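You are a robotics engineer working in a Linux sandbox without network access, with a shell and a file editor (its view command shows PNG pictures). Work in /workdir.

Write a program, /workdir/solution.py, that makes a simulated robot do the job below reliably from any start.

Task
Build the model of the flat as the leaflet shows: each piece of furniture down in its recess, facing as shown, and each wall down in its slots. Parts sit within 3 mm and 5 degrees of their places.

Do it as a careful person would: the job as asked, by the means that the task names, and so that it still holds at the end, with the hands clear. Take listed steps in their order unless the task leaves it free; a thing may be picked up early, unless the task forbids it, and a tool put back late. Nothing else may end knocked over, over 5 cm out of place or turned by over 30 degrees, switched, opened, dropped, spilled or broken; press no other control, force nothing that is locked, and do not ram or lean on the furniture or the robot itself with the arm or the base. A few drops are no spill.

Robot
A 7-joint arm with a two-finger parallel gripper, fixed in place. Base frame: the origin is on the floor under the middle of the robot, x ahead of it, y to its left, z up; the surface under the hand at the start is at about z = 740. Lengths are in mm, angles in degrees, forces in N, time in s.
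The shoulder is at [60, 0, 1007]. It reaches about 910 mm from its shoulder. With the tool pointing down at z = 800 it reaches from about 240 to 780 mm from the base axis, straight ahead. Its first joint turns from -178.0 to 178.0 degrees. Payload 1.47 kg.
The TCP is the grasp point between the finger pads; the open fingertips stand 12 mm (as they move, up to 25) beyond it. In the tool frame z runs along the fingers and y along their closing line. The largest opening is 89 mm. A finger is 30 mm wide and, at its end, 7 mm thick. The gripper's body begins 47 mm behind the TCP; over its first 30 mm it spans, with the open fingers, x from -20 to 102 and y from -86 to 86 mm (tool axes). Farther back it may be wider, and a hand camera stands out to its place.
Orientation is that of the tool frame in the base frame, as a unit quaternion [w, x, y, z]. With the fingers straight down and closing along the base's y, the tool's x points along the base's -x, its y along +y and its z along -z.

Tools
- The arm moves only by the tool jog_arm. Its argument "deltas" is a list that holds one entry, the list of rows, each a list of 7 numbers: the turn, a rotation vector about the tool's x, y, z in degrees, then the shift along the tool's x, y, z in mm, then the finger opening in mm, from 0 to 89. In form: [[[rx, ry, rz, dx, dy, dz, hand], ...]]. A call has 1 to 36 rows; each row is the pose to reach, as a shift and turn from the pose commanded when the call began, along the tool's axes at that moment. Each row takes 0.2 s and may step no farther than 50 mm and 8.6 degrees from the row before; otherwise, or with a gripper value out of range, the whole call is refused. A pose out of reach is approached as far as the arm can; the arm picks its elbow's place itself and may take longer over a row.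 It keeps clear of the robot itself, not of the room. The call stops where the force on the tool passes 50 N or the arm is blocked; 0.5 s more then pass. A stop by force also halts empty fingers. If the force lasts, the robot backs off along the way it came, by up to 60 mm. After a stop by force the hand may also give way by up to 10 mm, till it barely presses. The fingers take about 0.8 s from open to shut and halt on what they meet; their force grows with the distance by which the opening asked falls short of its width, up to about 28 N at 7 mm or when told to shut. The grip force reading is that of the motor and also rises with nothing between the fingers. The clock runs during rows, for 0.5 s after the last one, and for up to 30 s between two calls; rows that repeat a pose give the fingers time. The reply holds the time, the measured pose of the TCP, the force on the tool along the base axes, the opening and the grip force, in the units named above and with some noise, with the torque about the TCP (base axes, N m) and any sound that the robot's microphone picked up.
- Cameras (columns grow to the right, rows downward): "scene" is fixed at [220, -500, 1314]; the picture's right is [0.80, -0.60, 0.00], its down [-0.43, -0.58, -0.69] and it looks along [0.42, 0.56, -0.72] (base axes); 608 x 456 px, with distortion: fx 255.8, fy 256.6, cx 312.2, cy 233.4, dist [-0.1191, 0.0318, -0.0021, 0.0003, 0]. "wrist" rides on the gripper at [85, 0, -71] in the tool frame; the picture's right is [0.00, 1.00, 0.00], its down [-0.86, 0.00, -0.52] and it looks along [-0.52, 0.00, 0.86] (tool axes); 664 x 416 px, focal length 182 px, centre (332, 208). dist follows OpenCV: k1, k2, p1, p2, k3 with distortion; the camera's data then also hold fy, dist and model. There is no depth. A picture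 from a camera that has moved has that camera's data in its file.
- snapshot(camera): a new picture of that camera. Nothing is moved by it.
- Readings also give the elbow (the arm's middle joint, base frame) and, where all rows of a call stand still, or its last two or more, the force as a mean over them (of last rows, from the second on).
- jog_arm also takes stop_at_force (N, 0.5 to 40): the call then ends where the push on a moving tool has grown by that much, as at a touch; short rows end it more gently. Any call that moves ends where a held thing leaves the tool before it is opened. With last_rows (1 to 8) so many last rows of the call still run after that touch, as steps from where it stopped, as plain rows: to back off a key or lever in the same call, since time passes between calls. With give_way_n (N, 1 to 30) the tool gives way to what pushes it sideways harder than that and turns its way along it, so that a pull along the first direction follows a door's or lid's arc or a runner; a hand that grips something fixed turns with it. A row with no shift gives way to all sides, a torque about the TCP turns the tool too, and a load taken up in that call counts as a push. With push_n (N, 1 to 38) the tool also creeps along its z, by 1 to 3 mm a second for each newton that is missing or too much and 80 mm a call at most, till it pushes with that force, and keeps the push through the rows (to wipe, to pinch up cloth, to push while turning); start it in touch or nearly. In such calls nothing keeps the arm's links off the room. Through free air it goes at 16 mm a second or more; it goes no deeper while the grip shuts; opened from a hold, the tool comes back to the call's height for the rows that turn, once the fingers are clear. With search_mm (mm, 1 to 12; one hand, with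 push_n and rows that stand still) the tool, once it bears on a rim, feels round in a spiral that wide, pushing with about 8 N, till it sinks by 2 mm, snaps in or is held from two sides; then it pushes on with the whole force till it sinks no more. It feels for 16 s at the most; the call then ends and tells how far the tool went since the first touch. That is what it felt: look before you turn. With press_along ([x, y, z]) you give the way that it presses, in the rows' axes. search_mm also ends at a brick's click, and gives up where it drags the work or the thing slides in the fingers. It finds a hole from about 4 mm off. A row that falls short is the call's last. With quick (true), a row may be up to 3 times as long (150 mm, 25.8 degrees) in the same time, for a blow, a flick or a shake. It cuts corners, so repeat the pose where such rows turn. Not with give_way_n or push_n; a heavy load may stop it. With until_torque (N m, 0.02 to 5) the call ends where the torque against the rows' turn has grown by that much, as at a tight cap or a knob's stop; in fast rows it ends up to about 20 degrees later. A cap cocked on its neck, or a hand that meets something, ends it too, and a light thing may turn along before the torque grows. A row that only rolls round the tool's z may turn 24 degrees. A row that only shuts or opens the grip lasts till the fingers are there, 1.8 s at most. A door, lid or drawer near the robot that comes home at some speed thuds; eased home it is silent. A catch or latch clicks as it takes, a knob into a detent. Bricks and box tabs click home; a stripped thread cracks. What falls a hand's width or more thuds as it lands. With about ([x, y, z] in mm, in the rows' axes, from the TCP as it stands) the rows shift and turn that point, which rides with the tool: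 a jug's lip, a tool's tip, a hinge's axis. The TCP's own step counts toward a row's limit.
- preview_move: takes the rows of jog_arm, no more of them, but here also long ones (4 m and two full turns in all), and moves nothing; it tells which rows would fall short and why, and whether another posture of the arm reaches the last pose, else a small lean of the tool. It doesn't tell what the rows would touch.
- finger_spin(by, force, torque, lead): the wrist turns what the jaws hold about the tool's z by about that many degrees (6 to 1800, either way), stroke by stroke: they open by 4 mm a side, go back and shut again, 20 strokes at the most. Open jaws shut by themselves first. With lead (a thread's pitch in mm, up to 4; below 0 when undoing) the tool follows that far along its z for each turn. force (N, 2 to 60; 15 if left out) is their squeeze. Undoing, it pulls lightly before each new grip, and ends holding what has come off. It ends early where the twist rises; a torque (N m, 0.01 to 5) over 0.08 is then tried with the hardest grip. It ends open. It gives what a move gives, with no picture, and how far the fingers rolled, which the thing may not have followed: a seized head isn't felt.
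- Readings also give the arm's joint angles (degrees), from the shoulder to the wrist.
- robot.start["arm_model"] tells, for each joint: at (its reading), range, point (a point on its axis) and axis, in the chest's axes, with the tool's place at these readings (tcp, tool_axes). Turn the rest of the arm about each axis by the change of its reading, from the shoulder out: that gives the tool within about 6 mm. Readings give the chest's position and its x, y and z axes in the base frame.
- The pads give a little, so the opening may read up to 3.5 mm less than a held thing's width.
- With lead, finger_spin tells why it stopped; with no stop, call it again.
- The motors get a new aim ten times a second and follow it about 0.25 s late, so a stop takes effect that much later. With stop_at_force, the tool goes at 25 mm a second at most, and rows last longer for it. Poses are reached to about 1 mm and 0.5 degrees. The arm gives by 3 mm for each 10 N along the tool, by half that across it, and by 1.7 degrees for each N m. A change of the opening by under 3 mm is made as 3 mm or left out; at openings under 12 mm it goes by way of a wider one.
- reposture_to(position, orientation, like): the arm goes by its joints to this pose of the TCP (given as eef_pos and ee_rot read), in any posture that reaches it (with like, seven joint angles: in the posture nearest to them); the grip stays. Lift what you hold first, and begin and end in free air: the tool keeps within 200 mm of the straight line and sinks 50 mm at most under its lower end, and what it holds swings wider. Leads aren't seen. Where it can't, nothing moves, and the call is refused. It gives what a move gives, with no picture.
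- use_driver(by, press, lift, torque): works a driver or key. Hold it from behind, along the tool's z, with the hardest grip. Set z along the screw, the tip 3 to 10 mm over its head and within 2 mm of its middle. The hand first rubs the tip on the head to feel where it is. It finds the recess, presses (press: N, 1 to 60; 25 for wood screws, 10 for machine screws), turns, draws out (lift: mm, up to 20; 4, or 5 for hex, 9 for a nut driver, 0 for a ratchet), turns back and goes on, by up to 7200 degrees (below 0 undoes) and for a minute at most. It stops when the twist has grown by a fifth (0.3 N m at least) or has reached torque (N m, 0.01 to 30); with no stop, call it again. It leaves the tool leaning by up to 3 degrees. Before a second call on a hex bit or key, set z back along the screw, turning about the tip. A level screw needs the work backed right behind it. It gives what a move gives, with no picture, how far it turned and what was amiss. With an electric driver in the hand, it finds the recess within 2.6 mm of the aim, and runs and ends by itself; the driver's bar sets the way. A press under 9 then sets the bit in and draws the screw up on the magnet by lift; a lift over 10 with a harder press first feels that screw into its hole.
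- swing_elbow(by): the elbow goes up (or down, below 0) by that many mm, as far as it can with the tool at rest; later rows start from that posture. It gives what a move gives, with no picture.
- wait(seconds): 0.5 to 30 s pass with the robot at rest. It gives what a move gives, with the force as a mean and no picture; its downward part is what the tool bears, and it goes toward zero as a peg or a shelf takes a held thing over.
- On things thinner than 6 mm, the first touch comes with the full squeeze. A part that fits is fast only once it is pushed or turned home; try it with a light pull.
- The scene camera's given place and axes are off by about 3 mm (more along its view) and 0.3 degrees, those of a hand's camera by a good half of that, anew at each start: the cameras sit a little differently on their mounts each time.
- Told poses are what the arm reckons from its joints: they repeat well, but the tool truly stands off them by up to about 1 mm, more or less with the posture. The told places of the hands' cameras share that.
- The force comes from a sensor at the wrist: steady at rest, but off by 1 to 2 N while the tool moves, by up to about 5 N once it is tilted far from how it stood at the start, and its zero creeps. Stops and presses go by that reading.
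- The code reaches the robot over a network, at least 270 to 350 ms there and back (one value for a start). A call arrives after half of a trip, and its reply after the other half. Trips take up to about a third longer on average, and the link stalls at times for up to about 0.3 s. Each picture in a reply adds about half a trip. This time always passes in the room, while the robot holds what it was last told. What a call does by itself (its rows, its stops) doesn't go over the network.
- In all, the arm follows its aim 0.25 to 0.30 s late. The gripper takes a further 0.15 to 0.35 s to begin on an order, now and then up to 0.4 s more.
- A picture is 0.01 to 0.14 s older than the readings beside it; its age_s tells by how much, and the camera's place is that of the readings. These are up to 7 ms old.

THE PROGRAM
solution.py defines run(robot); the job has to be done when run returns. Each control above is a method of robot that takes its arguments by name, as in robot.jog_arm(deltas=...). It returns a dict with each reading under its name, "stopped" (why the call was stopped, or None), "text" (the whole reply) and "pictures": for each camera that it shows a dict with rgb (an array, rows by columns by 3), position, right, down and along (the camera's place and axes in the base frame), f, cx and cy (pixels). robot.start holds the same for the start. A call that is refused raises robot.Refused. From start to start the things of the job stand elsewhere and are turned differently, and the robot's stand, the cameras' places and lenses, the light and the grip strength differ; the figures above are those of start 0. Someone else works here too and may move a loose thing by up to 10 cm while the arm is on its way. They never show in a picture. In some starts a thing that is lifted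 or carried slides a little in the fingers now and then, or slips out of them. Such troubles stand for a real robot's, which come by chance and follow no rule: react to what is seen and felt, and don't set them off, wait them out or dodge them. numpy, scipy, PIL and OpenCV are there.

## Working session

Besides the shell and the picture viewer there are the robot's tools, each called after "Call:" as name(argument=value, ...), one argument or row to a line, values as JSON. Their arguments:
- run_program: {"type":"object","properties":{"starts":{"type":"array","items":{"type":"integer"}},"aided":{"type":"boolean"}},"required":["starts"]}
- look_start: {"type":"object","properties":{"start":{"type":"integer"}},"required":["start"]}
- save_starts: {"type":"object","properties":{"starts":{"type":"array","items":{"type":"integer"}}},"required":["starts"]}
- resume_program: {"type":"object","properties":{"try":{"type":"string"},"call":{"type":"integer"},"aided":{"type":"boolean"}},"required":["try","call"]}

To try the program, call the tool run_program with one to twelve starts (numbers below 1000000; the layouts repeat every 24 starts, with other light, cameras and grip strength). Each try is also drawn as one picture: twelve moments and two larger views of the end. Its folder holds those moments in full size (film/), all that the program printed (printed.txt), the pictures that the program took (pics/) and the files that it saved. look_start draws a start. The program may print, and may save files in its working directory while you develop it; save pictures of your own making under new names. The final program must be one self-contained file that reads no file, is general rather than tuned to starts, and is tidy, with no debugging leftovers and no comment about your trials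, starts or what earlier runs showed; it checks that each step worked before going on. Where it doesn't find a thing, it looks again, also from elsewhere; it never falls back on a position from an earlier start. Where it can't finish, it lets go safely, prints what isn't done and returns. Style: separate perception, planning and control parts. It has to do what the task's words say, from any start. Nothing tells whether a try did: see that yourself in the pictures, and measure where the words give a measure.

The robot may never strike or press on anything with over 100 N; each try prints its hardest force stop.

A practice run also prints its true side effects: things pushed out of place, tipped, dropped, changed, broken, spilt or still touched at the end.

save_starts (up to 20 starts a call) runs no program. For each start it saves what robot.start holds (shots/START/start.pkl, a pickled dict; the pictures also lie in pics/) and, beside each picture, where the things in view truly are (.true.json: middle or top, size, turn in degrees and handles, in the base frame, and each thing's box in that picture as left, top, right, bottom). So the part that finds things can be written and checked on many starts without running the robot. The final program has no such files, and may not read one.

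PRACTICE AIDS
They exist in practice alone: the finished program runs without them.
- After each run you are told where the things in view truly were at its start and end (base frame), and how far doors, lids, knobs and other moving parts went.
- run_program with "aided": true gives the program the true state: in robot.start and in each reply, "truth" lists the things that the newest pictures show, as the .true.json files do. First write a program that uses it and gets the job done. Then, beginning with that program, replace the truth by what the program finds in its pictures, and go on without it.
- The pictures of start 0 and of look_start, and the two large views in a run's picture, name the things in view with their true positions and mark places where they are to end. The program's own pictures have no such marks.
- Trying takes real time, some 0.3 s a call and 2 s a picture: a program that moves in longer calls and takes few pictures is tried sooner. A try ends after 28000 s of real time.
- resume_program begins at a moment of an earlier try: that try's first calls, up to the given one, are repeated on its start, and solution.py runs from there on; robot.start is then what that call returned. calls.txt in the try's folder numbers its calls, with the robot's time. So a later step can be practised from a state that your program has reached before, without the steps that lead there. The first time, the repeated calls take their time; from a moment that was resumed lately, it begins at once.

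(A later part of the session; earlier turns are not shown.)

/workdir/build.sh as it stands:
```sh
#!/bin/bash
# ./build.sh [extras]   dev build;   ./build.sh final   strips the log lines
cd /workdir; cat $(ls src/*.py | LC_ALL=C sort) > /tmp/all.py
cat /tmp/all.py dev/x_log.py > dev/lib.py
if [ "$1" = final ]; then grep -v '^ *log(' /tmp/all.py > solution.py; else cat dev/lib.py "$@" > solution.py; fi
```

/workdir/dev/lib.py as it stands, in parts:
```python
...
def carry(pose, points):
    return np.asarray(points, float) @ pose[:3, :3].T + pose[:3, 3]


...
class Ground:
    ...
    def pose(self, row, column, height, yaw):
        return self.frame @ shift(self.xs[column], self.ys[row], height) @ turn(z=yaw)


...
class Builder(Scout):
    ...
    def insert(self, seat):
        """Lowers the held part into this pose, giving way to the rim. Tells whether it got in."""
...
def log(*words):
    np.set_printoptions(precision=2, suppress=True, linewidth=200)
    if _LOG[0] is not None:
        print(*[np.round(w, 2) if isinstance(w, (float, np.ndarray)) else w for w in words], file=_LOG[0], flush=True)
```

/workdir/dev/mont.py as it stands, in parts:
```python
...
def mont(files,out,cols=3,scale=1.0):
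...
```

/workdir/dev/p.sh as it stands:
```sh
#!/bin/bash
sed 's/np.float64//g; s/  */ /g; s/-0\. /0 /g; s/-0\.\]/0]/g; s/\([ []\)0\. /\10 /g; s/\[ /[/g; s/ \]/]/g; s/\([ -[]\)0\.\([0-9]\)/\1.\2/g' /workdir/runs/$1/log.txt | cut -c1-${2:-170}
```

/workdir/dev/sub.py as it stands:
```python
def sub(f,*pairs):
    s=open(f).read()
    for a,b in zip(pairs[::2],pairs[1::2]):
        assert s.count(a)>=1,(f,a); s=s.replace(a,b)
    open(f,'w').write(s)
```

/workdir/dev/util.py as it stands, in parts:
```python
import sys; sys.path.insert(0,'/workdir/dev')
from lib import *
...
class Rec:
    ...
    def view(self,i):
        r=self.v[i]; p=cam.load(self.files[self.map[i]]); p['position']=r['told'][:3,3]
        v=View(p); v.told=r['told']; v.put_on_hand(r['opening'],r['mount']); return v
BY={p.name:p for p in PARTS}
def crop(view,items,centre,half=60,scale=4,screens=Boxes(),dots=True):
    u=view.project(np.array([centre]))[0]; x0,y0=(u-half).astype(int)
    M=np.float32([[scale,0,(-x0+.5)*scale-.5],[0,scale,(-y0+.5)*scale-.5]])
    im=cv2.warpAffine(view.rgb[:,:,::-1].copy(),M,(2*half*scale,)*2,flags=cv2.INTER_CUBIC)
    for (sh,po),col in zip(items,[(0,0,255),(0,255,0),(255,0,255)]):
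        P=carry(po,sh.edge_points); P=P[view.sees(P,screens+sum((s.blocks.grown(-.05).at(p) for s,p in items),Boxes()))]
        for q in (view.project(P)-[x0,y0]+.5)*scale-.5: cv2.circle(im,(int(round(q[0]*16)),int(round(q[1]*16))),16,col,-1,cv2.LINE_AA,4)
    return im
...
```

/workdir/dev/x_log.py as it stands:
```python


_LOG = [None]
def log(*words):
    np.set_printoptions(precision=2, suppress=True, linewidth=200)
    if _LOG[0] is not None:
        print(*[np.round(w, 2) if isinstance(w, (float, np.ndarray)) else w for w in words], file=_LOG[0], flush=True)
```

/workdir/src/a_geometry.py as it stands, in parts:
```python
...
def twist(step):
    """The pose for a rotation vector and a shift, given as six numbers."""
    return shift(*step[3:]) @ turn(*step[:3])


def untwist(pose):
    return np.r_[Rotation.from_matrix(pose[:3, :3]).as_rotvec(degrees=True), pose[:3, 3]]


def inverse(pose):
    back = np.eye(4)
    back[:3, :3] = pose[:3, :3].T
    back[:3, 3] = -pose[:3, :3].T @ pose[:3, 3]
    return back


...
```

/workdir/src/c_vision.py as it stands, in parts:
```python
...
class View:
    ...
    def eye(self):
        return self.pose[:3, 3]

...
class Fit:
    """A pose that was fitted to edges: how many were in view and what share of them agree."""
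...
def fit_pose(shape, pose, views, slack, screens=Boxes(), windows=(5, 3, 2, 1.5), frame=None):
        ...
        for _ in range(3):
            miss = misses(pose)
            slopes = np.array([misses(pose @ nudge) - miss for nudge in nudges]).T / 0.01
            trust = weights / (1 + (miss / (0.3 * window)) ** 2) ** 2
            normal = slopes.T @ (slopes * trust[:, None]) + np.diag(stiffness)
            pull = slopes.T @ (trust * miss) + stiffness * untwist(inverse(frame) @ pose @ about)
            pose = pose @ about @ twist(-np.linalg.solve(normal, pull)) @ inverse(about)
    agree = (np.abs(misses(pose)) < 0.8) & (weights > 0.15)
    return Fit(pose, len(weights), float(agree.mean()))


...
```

Call:
run_program(
  starts=[0,1],
)

```text
start 0: the program ran to its end; ended at 1089 s after 618 calls; force stops 0; side effects: none; picture: runs/019_start0/film.png
truly, at the start (base frame, mm): model sofa middle [384.0, -235.0, 757.0], turned 16.0 degrees; model coffee table middle [380.0, -438.0, 751.0], turned 80.0 degrees; model tv unit middle [509.0, -488.0, 765.0], turned -95.0 degrees; model bed middle [377.0, -352.0, 760.0], turned 98.0 degrees; model bathtub middle [337.0, -87.0, 754.0], turned -92.0 degrees; model washstand middle [735.0, -418.0, 760.0], turned -16.0 degrees; model desk middle [652.0, -309.0, 765.0], turned -7.0 degrees; model kitchen island middle [557.0, -232.0, 761.0], turned -33.0 degrees; model kitchen counter middle [550.0, -329.0, 761.0], turned -161.0 degrees; model larder middle [753.0, -214.0, 783.0], turned -98.0 degrees; model wardrobe middle [720.0, -327.0, 781.0], turned 29.0 degrees; model long inner wall middle [580.0, 299.0, 798.0], turned 5.0 degrees; model short inner wall middle [583.0, 259.0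, 798.0], turned 5.0 degrees; model entrance wall middle [573.0, 378.0, 798.0], turned 5.0 degrees; model side wall middle [577.0, 338.0, 798.0], turned 5.0 degrees; model back wall middle [567.0, 458.0, 798.0], turned 5.0 degrees
truly, at the end (base frame, mm): model sofa middle [449.0, -10.0, 778.0], turned 180.0 degrees; model coffee table middle [447.0, 65.0, 773.0], turned -100.0 degrees; model tv unit middle [442.0, 137.0, 786.0], turned 0.0 degrees; model bed middle [593.0, -122.0, 781.0], turned -90.0 degrees; model bathtub middle [436.0, -130.0, 775.0], turned 0.0 degrees; model washstand middle [413.0, -60.0, 781.0], turned 90.0 degrees; model desk middle [622.0, -62.0, 786.0], turned -90.0 degrees; model kitchen island middle [558.0, 105.0, 782.0], turned 90.0 degrees; model kitchen counter middle [621.0, 85.0, 782.0], turned -90.0 degrees; model larder middle [598.0, -15.0, 804.0], turned -180.0 degrees; model wardrobe middle [498.0, -119.0, 802.0], turned 90.0 degrees; model long inner wall middle [518.0, -35.0, 805.0], turned 0.0 degrees; model short inner wall middle [478.0, -94.0, 805.0], turned -90.0 degrees; model entrance wall middle [518.0, 153.0, 805.0], turned 0.0 degrees; model side wall middle [518.0, -153.0, 805.0], turned -180.0 degrees; model back wall middle [641.0, 1.0, 805.0], turned -90.0 degrees
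not seated: []

start 1: the program crashed; ended at 334 s after 180 calls; force stops 0; side effects: model island is still touched; picture: runs/019_start1/film.png
truly, at the start (base frame, mm): model sofa middle [305.0, 166.0, 757.0], turned 152.0 degrees; model coffee table middle [682.0, 117.0, 751.0], turned -157.0 degrees; model tv unit middle [441.0, 130.0, 765.0], turned -102.0 degrees; model bed middle [609.0, 36.0, 760.0], turned -16.0 degrees; model bathtub middle [510.0, -22.0, 754.0], turned 83.0 degrees; model washstand middle [699.0, 443.0, 760.0], turned -161.0 degrees; model desk middle [552.0, 138.0, 765.0], turned -121.0 degrees; model kitchen island middle [512.0, 270.0, 761.0], turned -145.0 degrees; model kitchen counter middle [709.0, 274.0, 761.0], turned -128.0 degrees; model larder middle [489.0, 513.0, 783.0], turned 91.0 degrees; model wardrobe middle [595.0, 324.0, 781.0], turned -170.0 degrees; model long inner wall middle [187.0, 651.0, 798.0], turned 33.0 degrees; model short inner wall middle [209.0, 618.0, 798.0], turned 33.0 degrees; model entrance wall middle [144.0, 719.0, 798.0], turned 33.0 degrees; model side wall middle [165.0, 685.0, 798.0], turned 33.0 degrees; model back wall middle [100.0, 786.0, 798.0], turned 33.0 degrees
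truly, at the end (base frame, mm): model sofa middle [305.0, 166.0, 757.0], turned 152.0 degrees; model coffee table middle [682.0, 117.0, 751.0], turned -157.0 degrees; model tv unit middle [441.0, 130.0, 765.0], turned -102.0 degrees; model bed middle [609.0, 36.0, 760.0], turned -16.0 degrees; model bathtub middle [510.0, -22.0, 754.0], turned 83.0 degrees; model washstand middle [699.0, 443.0, 760.0], turned -161.0 degrees; model desk middle [552.0, 138.0, 765.0], turned -121.0 degrees; model kitchen island middle [510.0, 270.0, 761.0], turned -146.0 degrees; model kitchen counter middle [344.0, 535.0, 782.0], turned -45.0 degrees; model larder middle [489.0, 513.0, 783.0], turned 91.0 degrees; model wardrobe middle [595.0, 324.0, 781.0], turned -170.0 degrees; model long inner wall middle [187.0, 651.0, 798.0], turned 33.0 degrees; model short inner wall middle [209.0, 618.0, 798.0], turned 33.0 degrees; model entrance wall middle [144.0, 719.0, 798.0], turned 33.0 degrees; model side wall middle [165.0, 685.0, 798.0], turned 33.0 degrees; model back wall middle [100.0, 786.0, 798.0], turned 33.0 degrees
Traceback (most recent call last):
  File "solution.py", line 2093, in run
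    _run(_Counting(robot))
    ~~~~^^^^^^^^^^^^^^^^^^
  File "solution.py", line 2037, in run
    builder.build()
    ~~~~~~~~~~~~~^^
  File "solution.py", line 2031, in build
    self.install(part)
    ~~~~~~~~~~~~^^^^^^
  File "solution.py", line 2014, in install
    self.step(part)
    ~~~~~~~~~^^^^^^
  File "solution.py", line 2065, in _step2
    return _step(self, part)
  File "solution.py", line 1981, in step
    self.pick(move)
    ~~~~~~~~~^^^^^^
  File "solution.py", line 1851, in pick
    self.hold = Hold(part, squared(inverse(views[-1].tool) @ pose, part), arm.opening, views[-1], screens)
                ~~~~^^^^^^^^^^^^^^^^^^^^^^^^^^^^^^^^^^^^^^^^^^^^^^^^^^^^^^^^^^^^^^^^^^^^^^^^^^^^^^^^^^^^^^
  File "solution.py", line 1082, in __init__
    fit = self._fit_between_pads(pose, view, screens)
  File "solution.py", line 1087, in _fit_between_pads
    return fit_pose(self.part.shape, view.tool @ pose, [view], [0.05, 6, 0.1, 6, 0.2, 6], screens,
  File "solution.py", line 2074, in fit_pose
    f = _fit_pose(shape, pose, views, slack, screens, *a, **k)
  File "solution.py", line 584, in fit_pose
    pull = slopes.T @ (trust * miss) + stiffness * untwist(inverse(frame) @ pose @ about)
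                                                   ~~~~~~~^^^^^^^^^^^^^^^^^^^^^^^^^^^^^^^
  File "solution.py", line 41, in untwist
    return np.r_[Rotation.from_matrix(pose[:3, :3]).as_rotvec(degrees=True), pose[:3, 3]]
                 ~~~~~~~~~~~~~~~~~~~~^^^^^^^^^^^^^^
  File "scipy/spatial/transform/_rotation.pyx", line 1143, in scipy.spatial.transform._rotation.Rotation.from_matrix
ValueError: Non-positive determinant (left-handed or null coordinate frame) in rotation matrix 0: [[ 0.   -0.    0.01]
 [-0.    0.   -0.  ]
 [ 0.01 -0.    5.77]].
```

```bash
cd /workdir; python3 - <<'EOF'
import sys; sys.path.insert(0,'/workdir/dev')
from sub import sub
sub('src/a_geometry.py','''    back = np.eye(4)
    back[:3, :3] = pose[:3, :3].T
    back[:3, 3] = -pose[:3, :3].T @ pose[:3, 3]
    return back
''','''    return np.linalg.inv(pose)
''')
sub('src/c_vision.py','    return Fit(pose, len(weights), float(agree.mean()))','    return Fit(twist(untwist(pose)), len(weights), float(agree.mean()))')
EOF
dev/p.sh 019_start0 140 | grep -v "^ view\|stop: stopped in row .*the force on the tool changed" | awk '{printf "%s%s", $0, (/^ ?(sight|ways|grip|parallax|hold|plate|insert|press|seated|move|@call|handles)/ ? " |" : " |")} /seated/{print ""}' | cut -c1-1100 | head -19
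```

```text
mount [-.19 .15 -.14 .93 -1.54 -.5] 5 felt 767.0 plate [-89.93 517.52 .44 766.96] leaflet [-.13 -82.36 239.13] |walls [('long ', 18.0, 6.0), ('short', 18.0, 10.0), ('side ', .0, 2.0), ('entra', 18.0, -2.0), ('balco', 18.0, -6.0), ('back ', .0, -10.0)] | spot [(' table', .97, (.88), 1028), ('larder', .88, (.96), 7770), ('island', .88, (.84), 9222), ('hstand', .84, (.88), 1346), ('ounter', .8 | spot [('desk', .75, (.82), 2295), ('bed', .74, (.82), 6975), ('v unit', .8, (.76), 2182), ('sofa', .71, (.83), 6815), ('athtub', .61, (.59) | spot [('athtub', .61, (.59), 5538), ('athtub', .15, (.34), 1161)] | spot [('athtub', .62, (.59), 6362)] |missing ['bathtub'] |kitchen counter | @call 73 cpu 48 wall 166 | move kitchen counter seat .3 | sight [0 0 0. -.14 .56 -.02] .83 .95 | sight [0 0 -.03 .14 -.28 .03] .84 .96 | ways .89 .72 | grip 24.0 of 24.0 [.01 .23 -.34] tilt .16 [0 0 34.4] | parallax z 74.45 | hold ref [0 .58 .01 -.43 -.09 -.59] 103 .75 | hold [0 -.3 0 -.23 -.02 -.3] 103 .86 .7 | hold side [0 -.02 -.11] .8 | plate [-.08 -.02 .05 .06 .09 .17] 500 .96 | hold [0 -.29 .01 -.23 .07 -.35]
kitchen island | @call 98 cpu 49 wall 219 | move kitchen island seat .3 | sight [0 0. .24 .31 -.12 -.01] .96 .92 | sight [0 0. -.12 -.22 -.02 .02] .88 .86 | ways .89 .73 | grip 32.0 of 32.0 [.04 -.13 -.22] tilt .11 [0 0. 33.92] | parallax z 74.35 | hold ref [0 .96 0 -.53 .03 .81] 96 .97 | hold [0 .27 0 .03 -.03 .15] 96 .96 .4 | hold side [0 .01 -.06] .9 | plate [-.05 -.04 0 -.23 -.03 .38] 337 1.0 | hold [0 .18 0 .11 .01 .01] 96 .96 .2 | hold side [0 .01 -.01] .89 | plate [-.06 .02 -.07 .04 -.32 .2] 286 .96 | insert .3 False [-.06 -.14 -.25 .05 -.67 .27] [-.61 -.13 1.25] | seated [.1 -.16 -.3 -.05 -.54 .45] .6 .95 .96 3843 |
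tv unit | @call 120 cpu 50 wall 266 | move tv unit seat .6 | sight [0 0 -.91 -.2 .89 -.01] .81 .86 | sight [0 0 -.09 .17 -.06 -.02] .68 .86 | ways .8 .65 | grip 16.0 of 16.0 [.51 -.06 -.29] tilt .32 [0 0. 34.4] | parallax z 739.75 | hold ref [0 1.86 -.01 -1.78 .09 -1.99] 103 .64 | hold [0 1.3 .01 .27 0 -1.16] 102 .69 2.2 | hold side [0 .06 -.06] .57 | plate [-.11 -.03 0 .08 .4 .06] 455 1.0 | hold [0 -.35 .01 -.08 .03 .32] 103 .68 .6 | hold side [0 .07 .02] .59 | plate [-.11 .02 .04 .14 .22 .07] 366 1.0 | insert 1.5 False [.09 -.16 .1 .49 .24 1.52] [-.09 .06 .37] | press 1.4 [-2.1 -.59 4.37] | insert 1.5 False [.09 -.27 .1 .36 .04 1.52] [-.19 .86 .67] | press 1.4 [-1.56 -.12 4.2] | insert 1.4 False [.09 -.27 .1 -.24 .34 1.42] [.71 .26 .97] | press 1.3 [-1.27 -.4 4.39] | insert 1.4 False [.09 -.27 .1 -.24 .24 1.42] [-.09 .86 .97] | press 1.3 [-1.23 0 4.17] | insert 1.3 False [.09 -.39 .1 -.27 .24 1.32] [1.01 .76 .87] | press 1.3 [-1.32 -.23 4.84] | seated [-2.05 -.05 -.01 -.3 -1.18 1.03] 1.3 .8 .91 1363 |
coffee table | @call 156 cpu 50 wall 341 | move coffee table seat .6 | sight [0 0 0 -.38 -.13 .02] .97 .95 | sight [0 0 0. .39 -.05 -.01] .83 .92 | grip 27.5 of 28.0 [.36 -.29 .02] tilt .11 [0 0 34.16] | parallax z 739.85 | hold ref [0 .22 0 .34 .01 -.41] 26 .96 | hold [0 .21 0 .33 -.03 -.37] 26 .92 .6 | hold side [0 0 -.1] .92 | plate [-.12 0 0 -.23 -.49 .06] 394 1.0 | hold [0 .34 0 .14 -.01 -.05] 26 1.0 .4 | hold side [0 0 -.07] 1.0 | plate [-.09 -.01 -.02 .07 .2 -.15] 308 1.0 | insert 5.0 False [-.07 0 .04 -.06 .23 5.03] [-.38 -.16 .55] | press 5.1 [-2.5 -.56 4.77] | insert .2 False [.01 -.08 .04 .39 -.71 .22] [-.08 -.16 .25] | seated [.04 .22 0 .24 -.79 -.52] -.5 1.0 .81 890 |
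sofa | @call 181 cpu 51 wall 392 | move sofa seat .7 | sight [0 0 -.87 .61 -.74 -.01] .83 .86 | sight [0 0 -.54 .64 .09 -.02] .69 .82 | ways .79 .64 | grip 33.9 of 34.0 [.51 -.25 .07] tilt .11 [0 0 33.8] | parallax z 739.24 | hold ref [0 .21 0 .08 .01 -.46] 222 .64 | hold [0 .07 .01 .23 .05 -.37] 222 .69 .5 | hold side [0 .01 .07] .7 | plate [-.14 .03 0 -.07 -.09 .09] 422 1.0 | hold [0 -.91 0 .51 .02 -1.22] 223 .82 2.0 | hold side [0 .03 -.01] .73 | plate [-.17 .02 -.05 -.12 .03 -.03] 351 1.0 | insert 6.0 False [-.1 .05 -.06 -.58 -.26 5.96] [-.36 -.04 .87] | press 5.8 [-1.53 .09 3.99] | insert 5.1 False [-.1 .05 -.06 .52 .04 5.06] [-.76 -.04 .47] | press 4.9 [-2.84 -.15 4.36] | insert 4.6 False [-.1 .05 -.06 .52 .04 4.56] [-.46 -.04 .27] | press 4.4 [-2.58 -.21 4.41] | insert 1.5 False [-.22 -.06 -.06 .77 -.02 1.46] [-.26 -.04 1.57] | press 1.3 [-1.17 .13 4.86] | insert 1.1 False [-.22 -.18 -.06 1.14 -.52 1.06] [.04 .16 -.23] | seated [-.03 -1.68 .17 2.25 -.39 -.27] 1.0 .83 .88 3814 |
desk | @call 215 cpu 52 wall 467 | move desk seat .6 | sight [0 0 .12 .02 -.38 .01] .92 .67 | sight [0 0 .24 .29 .13 .02] .83 .66 | ways .76 .59 | grip 22.1 of 22.0 [.52 -.3 .3] tilt .16 [0 0 43.1] | parallax z 74.21 | hold ref [0 -.08 0 -.17 -.02 -.15] 59 .64 | hold [0 -.46 0 -.05 -.02 .19] 84 .83 .5 | hold side [0 -.01 0] .85 | plate [-.15 .11 .06 .47 -.27 .46] 566 .99 | hold [0 -.42 0 -.09 -.01 .2] 84 .79 .5 | hold side [0 .02 .02] .8 | plate [-.13 .12 .02 .06 .14 .56] 471 .99 | insert .4 False [.21 -.07 .04 .04 .55 .43] [-.05 .13 .51] | seated [-.34 .19 -.28 .1 .3 1.09] 1.2 .91 .87 1219 |
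washstand | @call 236 cpu 52 wall 507 | sight [0 0 .33 .07 -.02 0] .81 .94 | handles 1 (np.float32(2.3815742), (35.0)) | move washstand seat 3.6 | sight [0 0 -.09 -.03 -.32 0] .81 .93 | sight [0 0 -.04 -.06 .17 0] .92 .85 | grip 19.8 of 2.0 [.7 -.41 -.02] tilt 19.76 [-8.58 0 44.99] | parallax z 74.4 | hold ref [0 -.46 0 .49 .01 .41] 82 .71 | hold [0 -.57 0 -.11 .01 .04] 80 .88 .6 | hold side [0 0 0.] .89 | plate [-.02 .02 -.01 -.1 -.24 .17] 475 1.0 | hold [0 -1. 0 -.2 0 .15] 78 .81 1.1 | hold side [0 -.01 -.01] .82 | plate [-.02 .06 .02 .02 .11 .17] 352 1.0 | insert .8 False [-.1 0 -.13 -.05 -.04 .8] [-.01 -.13 .56] | seated [-.04 -.12 -.16 -.01 .2 .64] .7 .91 .89 1025 |
bathtub | @call 261 cpu 53 wall 560 | spot [('athtub', .82, (.61), 1707), ('athtub', .23, (.48), 1591), ('athtub', .16, (.29), 1213)] | spot [] | found again bathtub [0 0 -92.22 335.99 -86.39 739.68] | move bathtub seat 1.7 | sight [0 0 .67 -.73 .23 0] .92 .86 | sight [0 0 -.08 .12 .22 -.03] .79 .93 | grip 3.1 of 3.0 [.47 -.19 -.14] tilt .16 [12. 0 34.74] | parallax z 739.89 | hold ref [0 -.25 -.01 .45 -.02 .32] 179 .84 | hold [0 -.52 0 .66 -.01 .01] 178 .85 .7 | hold side [0 .02 -.01] .77 | plate [-.15 .07 -.03 -.41 .1 .3] 301 1.0 | hold [0 -.55 0 .57 .01 .11] 178 .83 .6 | hold side [0 .01 0] .73 | plate [-.14 .01 -.01 .14 .1 .18] 266 1.0 | insert -.2 False [-.13 -.04 .23 -.1 -.24 -.16] [-.24 -.24 .74] | seated [.37 .3 .3 .27 .06 .6] .9 .8 .74 2662 |
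bed | @call 289 cpu 54 wall 615 | move bed seat .8 | sight [0 0. -.17 .63 -.27 0] .88 .91 | sight [0 0. -.21 -.19 -.25 .03] .94 .75 | ways .85 .54 | grip 46.1 of 46.0 [.49 -.09 -.16] tilt .16 [0 0 32.5] | parallax z 74.33 | hold ref [.14 0 0 0 .01 -.15] 131 .87 | hold [0 .1 .01 .04 .03 -.05] 131 .75 .2 | hold side [0 0. .04] .77 | plate [-.05 .02 .01 .06 .01 .22] 295 .99 | hold [0 -.12 -.01 .22 -.02 -.41] 133 .76 .5 | hold side [0 -.02 -.03] .77 | plate [-.12 .04 .01 -.1 .35 .41] 226 1.0 | insert 4.9 False [-.08 -.03 -.32 .42 -.48 4.9] [-.08 -.1 .16] | press 3.5 [-.1 -.09 .13] | insert .4 False [-.08 -.03 -.32 .23 -.37 .4] [-.28 -.1 .56] | seated [.27 -.04 -.55 .08 -.2 .69] .9 .85 .85 4712 |
wardrobe | @call 313 cpu 55 wall 662 | sight [0 0 -.04 .07 .11 -.12] 1.0 .93 | handles 1 (np.float32(.6662157), (39.0)) | move wardrobe seat 1.6 | sight [0 0 -.1 -.61 -.35 -.01] .8 .86 | sight [0 0. .1 1.04 -.37 -.03] .97 .86 | grip 24.0 of 24.0 [.28 -.34 -.14] tilt 1.1 [-4.36 0 74.72] | parallax z 739.66 | hold ref [0 -.13 0 -.29 .01 .4] 77 .96 | hold [.01 -.14 -.01 -.54 -.01 .38] 75 1.0 .8 | hold side [0 -.03 .01] .96 | plate [-.08 .11 -.03 .53 -.47 .57] 367 .93 | hold [0 -.13 0 -.51 .02 .37] 75 .95 .8 | hold side [0 -.02 .04] .93 | plate [-.04 .14 .01 -.11 .11 .52] 314 .92 | insert 4.1 False [-.08 .19 .29 -.05 -.21 4.07] [-.1 .09 -.28] | press 2.2 [.01 .04 -.28] | insert -.1 False [-.08 .19 .29 .04 -.41 -.13] [-.2 .29 .52] | seated [.25 .36 .2 -.26 -.19 .4] .6 .96 .88 2505 |
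larder | @call 340 cpu 55 wall 715 | sight [0 0 -.08 -.36 -.25 -.21] .98 .99 | handles 1 (np.float32(25.602507), (47.0)) | move larder seat 3.7 | sight [0 0 .08 -.01 .07 -.03] .88 .66 | sight [0 0 -.12 .22 -.08 -.07] .88 .62 | grip 7.1 of 7.0 [.35 -.31 -.4] tilt 1.23 [0 -3.21 59.22] | parallax z 739.63 | hold ref [-.28 0 0 -.01 -.29 .19] 76 .91 | hold [0 .01 -.01 .07 0 -.13] 76 1.0 .2 | hold side [0 -.03 .02] 1.0 | plate [-.11 .08 .07 -.08 -.18 .32] 317 .98 | hold [0 0 -.01 .11 0 -.16] 76 1.0 .2 | hold side [0 -.01 0] .99 | plate [-.11 .1 -.02 -.1 -.09 .28] 192 1.0 | insert -.3 False [.15 .1 -.02 -.79 .18 -.27] [-.17 -.17 1.51] | seated [.03 -.16 .16 -.4 .03 .13] .2 .96 .95 4332 |
long inner wall | @call 365 cpu 56 wall 762 | move long inner wall seat 2.0 | sight [0 0 -.2 -1.01 .26 -.01] .79 .97 | sight [0 0. -.11 .3 .59 -.02] .76 .94 | grip 6.1 of 6.0 [.38 .07 -.43] tilt .16 [24. .01 104.61] | parallax z 748.9 | hold ref [0 1.29 -.01 -1.68 -.11 -1.94] 119 .99 | hold [0 -2.07 .03 1.46 .22 5.78] 119 1.0 9.4 | hold side [0 .08 .01] .93 | plate [-.08 -.06 -.06 -.02 .05 .14] 370 .99 | hold [0 1.42 -.05 -.38 0 2.96] 119 .97 6.9 | hold side [-.01 -.11 .13] .94 | plate [-.06 -.03 .01 -.29 .23 .16] 293 .97 | insert -4.3 True [-.21 -.02 -.16 .04 -.17 -4.87] [.1 .03 -.05] | seated [-.09 .02 -.03 -.16 -.2 .42] .5 .94 .87 2883 |
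short inner wall | @call 389 cpu 57 wall 814 | move short inner wall seat 1.5 | sight [0 0. .48 -.81 -.23 -.01] .69 .86 | sight [0 0 -.58 .08 .12 -.03] .6 .94 | grip 5.8 of 6.0 [.15 -.13 -.34] tilt .0 [-24. .01 104.6] | parallax z 748.87 | hold ref [0 1.03 .08 -2.11 .32 -2.22] 108 .71 | hold [0 1.25 -.02 .25 -.07 -.53] 121 .74 3.4 | hold side [0 -.17 -.24] .72 | plate [.01 .04 .02 -.08 -.48 .21] 338 .93 | hold [0 1.24 .04 .28 .23 -.77] 121 .81 3.6 | hold side [0 -.08 .05] .77 | plate [.01 .1 -.05 .13 .16 .2] 194 .99 | insert .6 False [-.01 -.14 .03 .05 .17 .69] [.46 .34 1.09] | seated [-.31 -.05 -.08 -.67 -1.02 1.6] 1.7 .9 .87 1382 |
side wall | @call 413 cpu 58 wall 867 | move side wall seat .9 | sight [0 0 .32 -.01 -.78 -.03] .9 .98 | sight [0 0 -.1 -.04 .04 -.03] .9 .98 | grip 6.1 of 6.0 [.03 -.22 -.1] tilt .11 [24. -.01 104.61] | parallax z 748.87 | hold ref [0 .8 .06 -.98 .08 -1.83] 81 1.0 | hold [0 -.12 -.04 .02 -.04 -.19] 81 .99 .5 | hold side [0 -.09 -.1] .94 | plate [-.12 .17 .04 .22 -.05 .17] 272 .97 | hold [0 -.2 0 .12 .08 .43] 81 .98 .8 | hold side [0 -.01 .01] .9 | plate [-.09 .1 .04 .11 .04 .23] 189 .99 | insert 11.3 False [-.1 .01 .18 .16 -.41 11.32] [-.14 .08 .02] | press 9.6 [-.06 .07 .07] | insert .9 False [-.1 .01 .18 .37 -.43 .92] [-.34 .18 2.82] | seated [-.36 .25 .1 .19 -.22 .3] .8 .86 .9 3332 |
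entrance wall | @call 440 cpu 59 wall 917 | move entrance wall seat 1.0 | sight [0 0 .41 -1.22 .14 -.02] .63 .98 | sight [0 0 -.31 .44 .31 -.05] .83 .97 | grip 6.1 of 6.0 [.6 -.28 -.28] tilt .11 [24. .01 104.61] | parallax z 748.87 | hold ref [0 1.75 .09 -2.54 .27 -.84] 119 .97 | hold [0 .09 .01 -.02 .05 .12] 119 .97 .4 | hold side [0 .07 -.21] .85 | plate [-.1 .12 -.03 -.01 .52 .31] 193 .98 | hold [0 .35 .03 -.01 .16 1.06] 119 1.0 2.0 | hold side [0 -.03 .01] .93 | plate [-.05 .08 -.01 -.17 -.14 .49] 174 1.0 | insert .4 False [.15 -.1 .1 .62 .15 .39] [-.23 .12 .81] | seated [.53 .01 .18 .24 .41 -.6] -.5 .82 .96 2876 |
balcony wall | @call 463 cpu 60 wall 955 | move balcony wall seat 1.6 | sight [0 0 .23 -.26 .63 -.04] .95 .99 | sight [0 0 .02 -.01 .23 -.03] .95 .98 | grip 6.1 of 6.0 [.4 -.29 -.19] tilt .23 [-60. .01 104.61] | parallax z 748.87 | hold ref [0 -.73 .05 .74 -.01 -1.96] 85 1.0 | hold [0 -2.03 -.1 1.32 -.33 3.85] 85 1.0 7.6 | hold side [0 -.1 .05] .86 | plate [-.01 .06 0 -.09 -.35 -.03] 74 1.0 | hold [0 -.36 -.01 .55 -.09 2.94] 85 .95 3.6 | hold side [0 -.06 .24] .93 | plate [-.04 -.03 0 .11 .22 -.13] 45 1.0 | insert 11.7 False [.13 -.33 .16 .68 .64 12.02] [0 .17 .89] | press 11.5 [.08 -.27 2.97] | hold [0 .49 -.04 .02 -.22 4.1] 90 .97 5.9 | hold side [0 .32 .94] .2 | plate [-.04 0 .04 -.38 .09 -.13] 46 .91 | insert 2.2 False [-.21 -.69 -.23 -.79 -.19 14.18] [.92 -.68 -7.63] | press 23.0 [1.07 -1.03 -9.23] | insert 2.3 False [.19 -.44 -.32 -.33 .74 14.03] [.92 -1.38 -7.53] | press 2.0 [.81 -.94 -4.64] | insert 2.0 False [-.13 -.45 -.23 -.23 .05 13.73] [.22 -1.08 -6.53] | press 2.0 [.07 -.62 -4.66] | hold [0 4.13 -.06 8.79 -.31 9.2] 209 .11 146.3 | hold search [.01 -2.59 -.05 -.52 .19 8.
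back wall | @call 586 cpu 73 wall 1193 | move back wall seat 1.5 | sight [0 0 -.09 -1.97 .02 -.01] .9 .92 | sight [0 0. .03 -.03 -.19 -.02] .84 .92 | grip 6.1 of 6.0 [0 -.06 -.5] tilt .0 [60. 0 94.6] | parallax z 746.9 | hold ref [0 -.43 .08 .88 .04 -2.02] 81 1.0 | hold [0 -.2 0 -.01 .08 -.15] 81 1.0 1.0 | hold side [0 -.11 .03] 1.0 | plate [0 0 .05 -.07 .09 -.01] 61 1.0 | hold [0 -.19 .02 .54 .16 .72] 85 1.0 1.2 | hold side [0 -.04 .07] 1.0 | plate [0 0 -.09 -.08 -.1 0] 90 .92 | insert -.8 True [0 .21 -.16 -.47 -.66 -.6] [-1.47 -.06 4.45] | seated [.04 0 -.05 .27 -.03 .59] .6 .89 .78 4015 |
kitchen counter | seated [.02 .04 -.14 -.68 .04 .89] .9 .88 .81 3587 |
kitchen island | seated [-.11 .3 -.26 .31 -.26 .66] .9 .95 .94 3136 |
```

View /workdir/runs/019_start0/film.png

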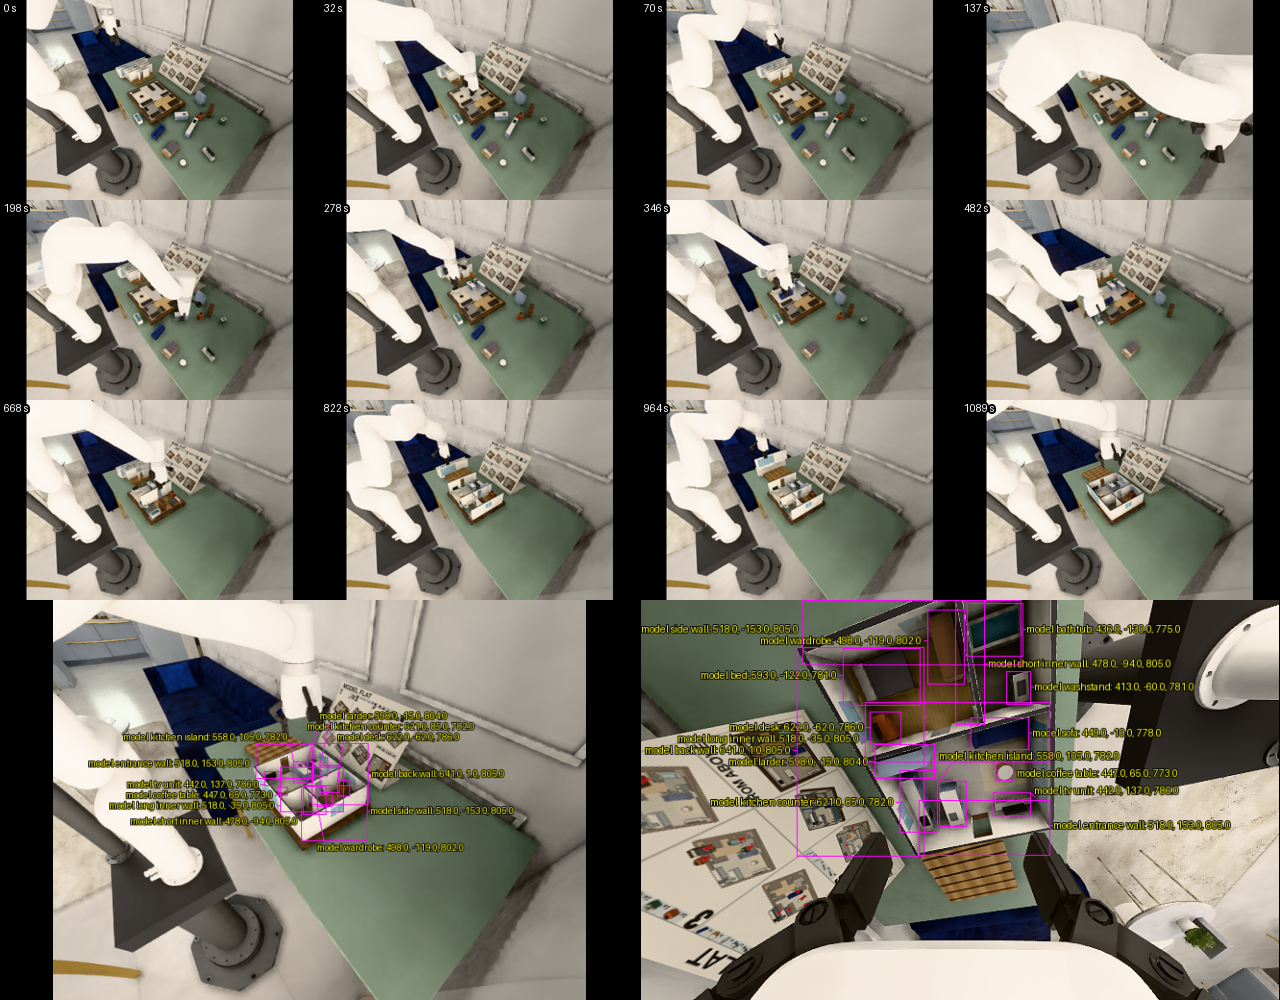

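```bash
cd /workdir; cat > dev/p.sh <<'EOF'
#!/bin/bash
sed -E 's/np.float(64|32)//g; s/ +/ /g; s/-0\. /0 /g; s/-0\.\]/0]/g; s/([ []) ?0\. /\10 /g; s/\[ /[/g; s/ \]/]/g; s/([^0-9])0\.([0-9])/\1.\2/g' /workdir/runs/$1/log.txt | grep -v "stop: stopped in row .*the force on the tool changed" | cut -c1-${2:-170}
EOF
./build.sh dev/x_rec.py
cat > dev/t25.py <<'EOF'
from util import *
R=Rec('019_start0'); ims=[]
for name in ['tv unit','sofa','bathtub','desk']:
    p=BY[name]; fs=[f for f in R.fits if f['name']==name]
    sel=[[f for f in fs if 'sight' in f['by']][1], [f for f in fs if 'gripped_pose' in f['by']][-1], [f for f in fs if 'check_seat' in f['by']][0]]
    for f in sel:
        v=R.view(f['views'][-1]); c=carry(f['out'],p.shape.hull.centres[0]); d=np.linalg.norm(c-v.eye)
        half=int(min(100,182*52/d)); im=crop(v,[(p.shape,f['out'])],c,half,4); ims.append(cv2.resize(im,(440,440),interpolation=cv2.INTER_AREA))
mont([ims[i] for i in (0,3,6,9,1,4,7,10,2,5,8,11)],'/tmp/m.png',4)
EOF
python3 dev/t25.py
```

```text
(no output)
```

View /tmp/m.png

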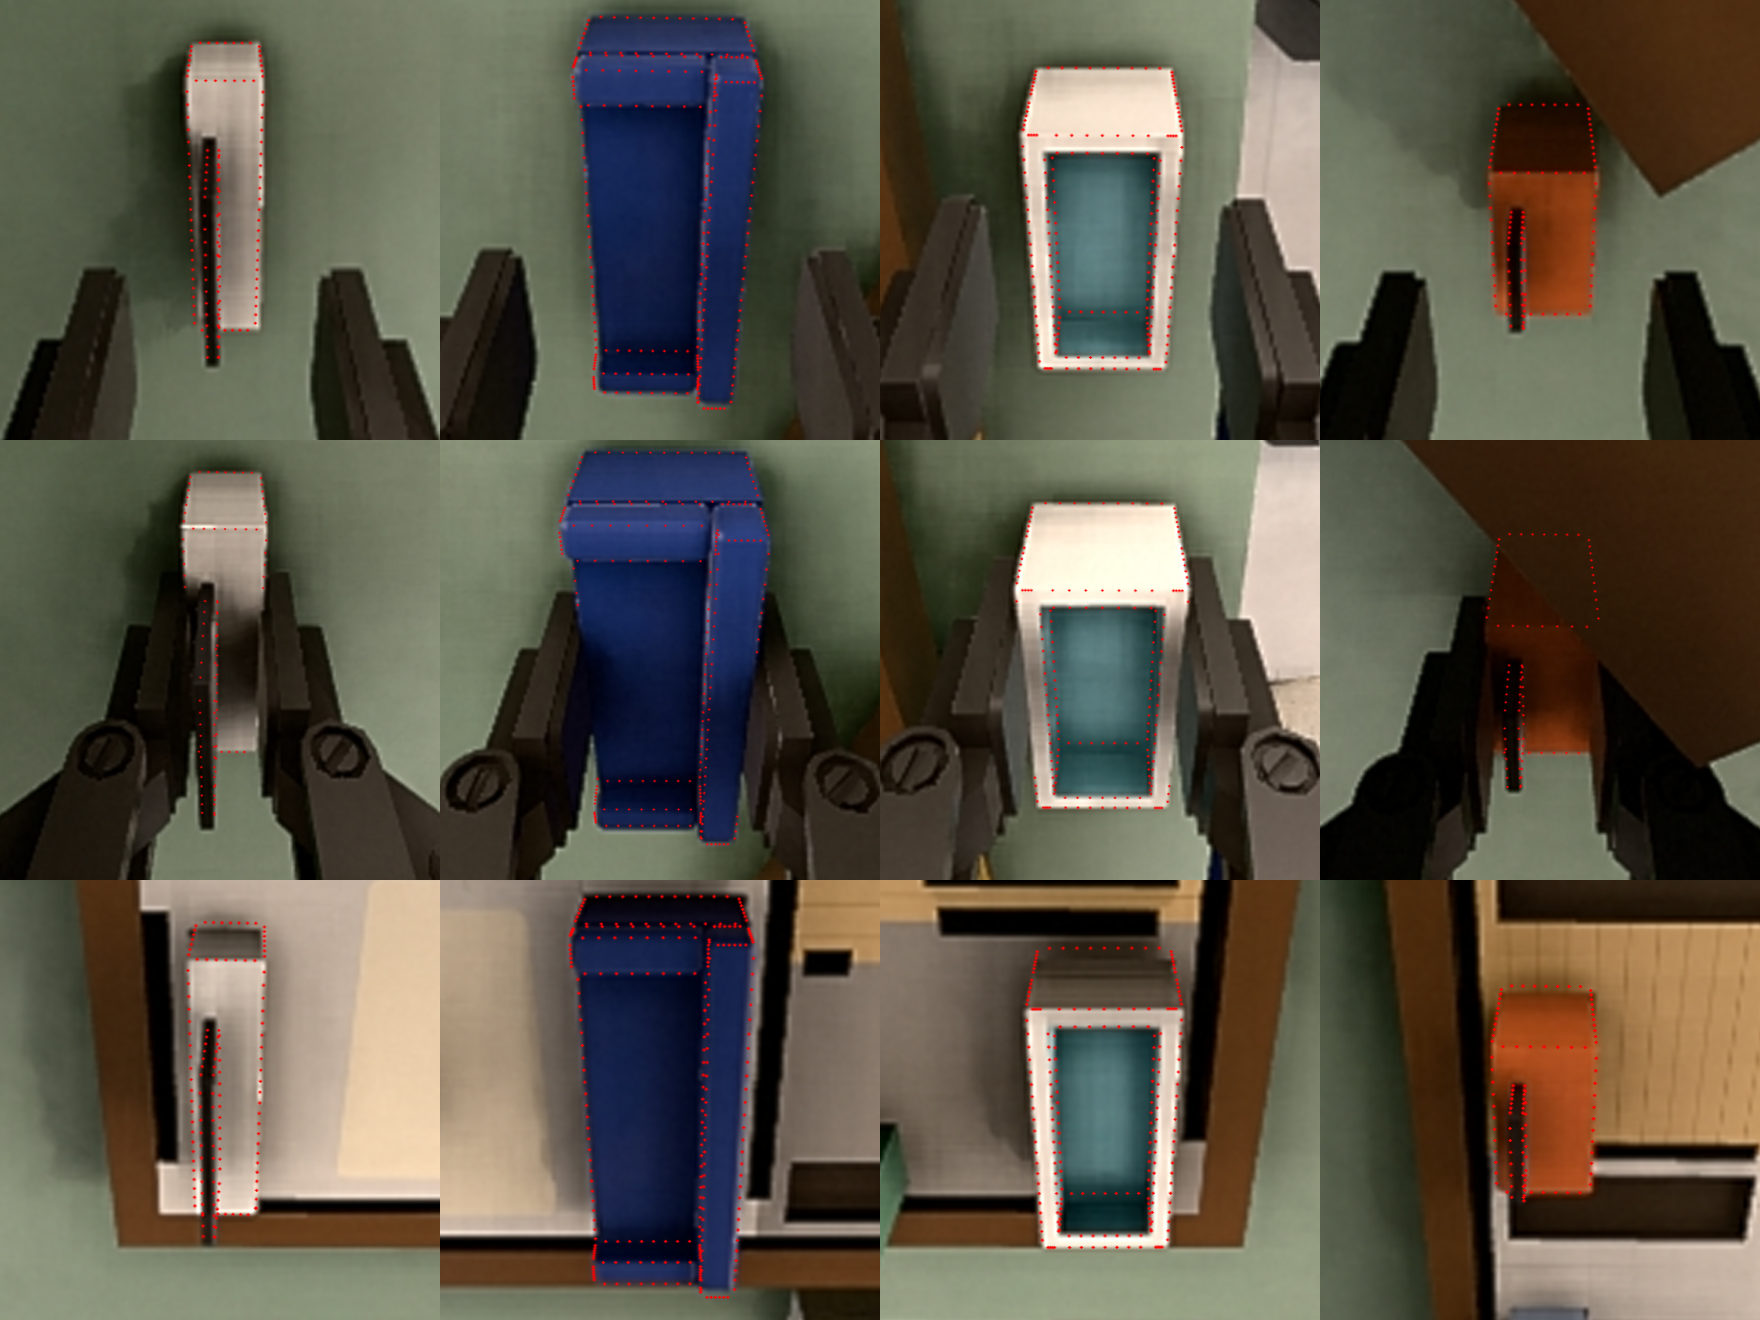

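```bash
cd /workdir; ls; wc -l src/*.py dev/*.py; cat build.sh
```

```text
build.sh
dev
pics
runs
shots
solution.py
src
start0
   171 src/a_geometry.py
   117 src/b_kit.py
   113 src/b_parts.py
    41 src/b_zhand.py
   189 src/c_vision.py
   209 src/d_finding.py
    79 src/d_scene.py
   203 src/d_spotting.py
   378 src/e_planning.py
    91 src/f_control.py
   444 src/g_job.py
    56 dev/ba_plate.py
    28 dev/base.py
    36 dev/cam.py
     7 dev/crops.py
  2042 dev/lib.py
    45 dev/meas.py
    12 dev/mont.py
    41 dev/plate0.py
     5 dev/sub.py
    11 dev/t1.py
     5 dev/t10.py
    20 dev/t11.py
    13 dev/t12.py
    16 dev/t13.py
     9 dev/t14.py
    13 dev/t15.py
     7 dev/t16.py
    27 dev/t17.py
    12 dev/t18.py
    23 dev/t19.py
    15 dev/t2.py
    13 dev/t20.py
    19 dev/t21.py
     8 dev/t22.py
     7 dev/t23.py
    10 dev/t24.py
     9 dev/t25.py
    12 dev/t3.py
    20 dev/t4.py
    16 dev/t5.py
    33 dev/t6.py
     8 dev/t7.py
    23 dev/t8.py
     9 dev/t9.py
    86 dev/util.py
    20 dev/x_exp1.py
     7 dev/x_log.py
    52 dev/x_rec.py
    19 dev/x_survey.py
     5 dev/x_walls.py
  4854 total
#!/bin/bash
# ./build.sh [extras]   dev build;   ./build.sh final   strips the log lines
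cd /workdir; cat $(ls src/*.py | LC_ALL=C sort) > /tmp/all.py
cat /tmp/all.py dev/x_log.py > dev/lib.py
if [ "$1" = final ]; then grep -v '^ *log(' /tmp/all.py > solution.py; else cat dev/lib.py "$@" > solution.py; fi
```

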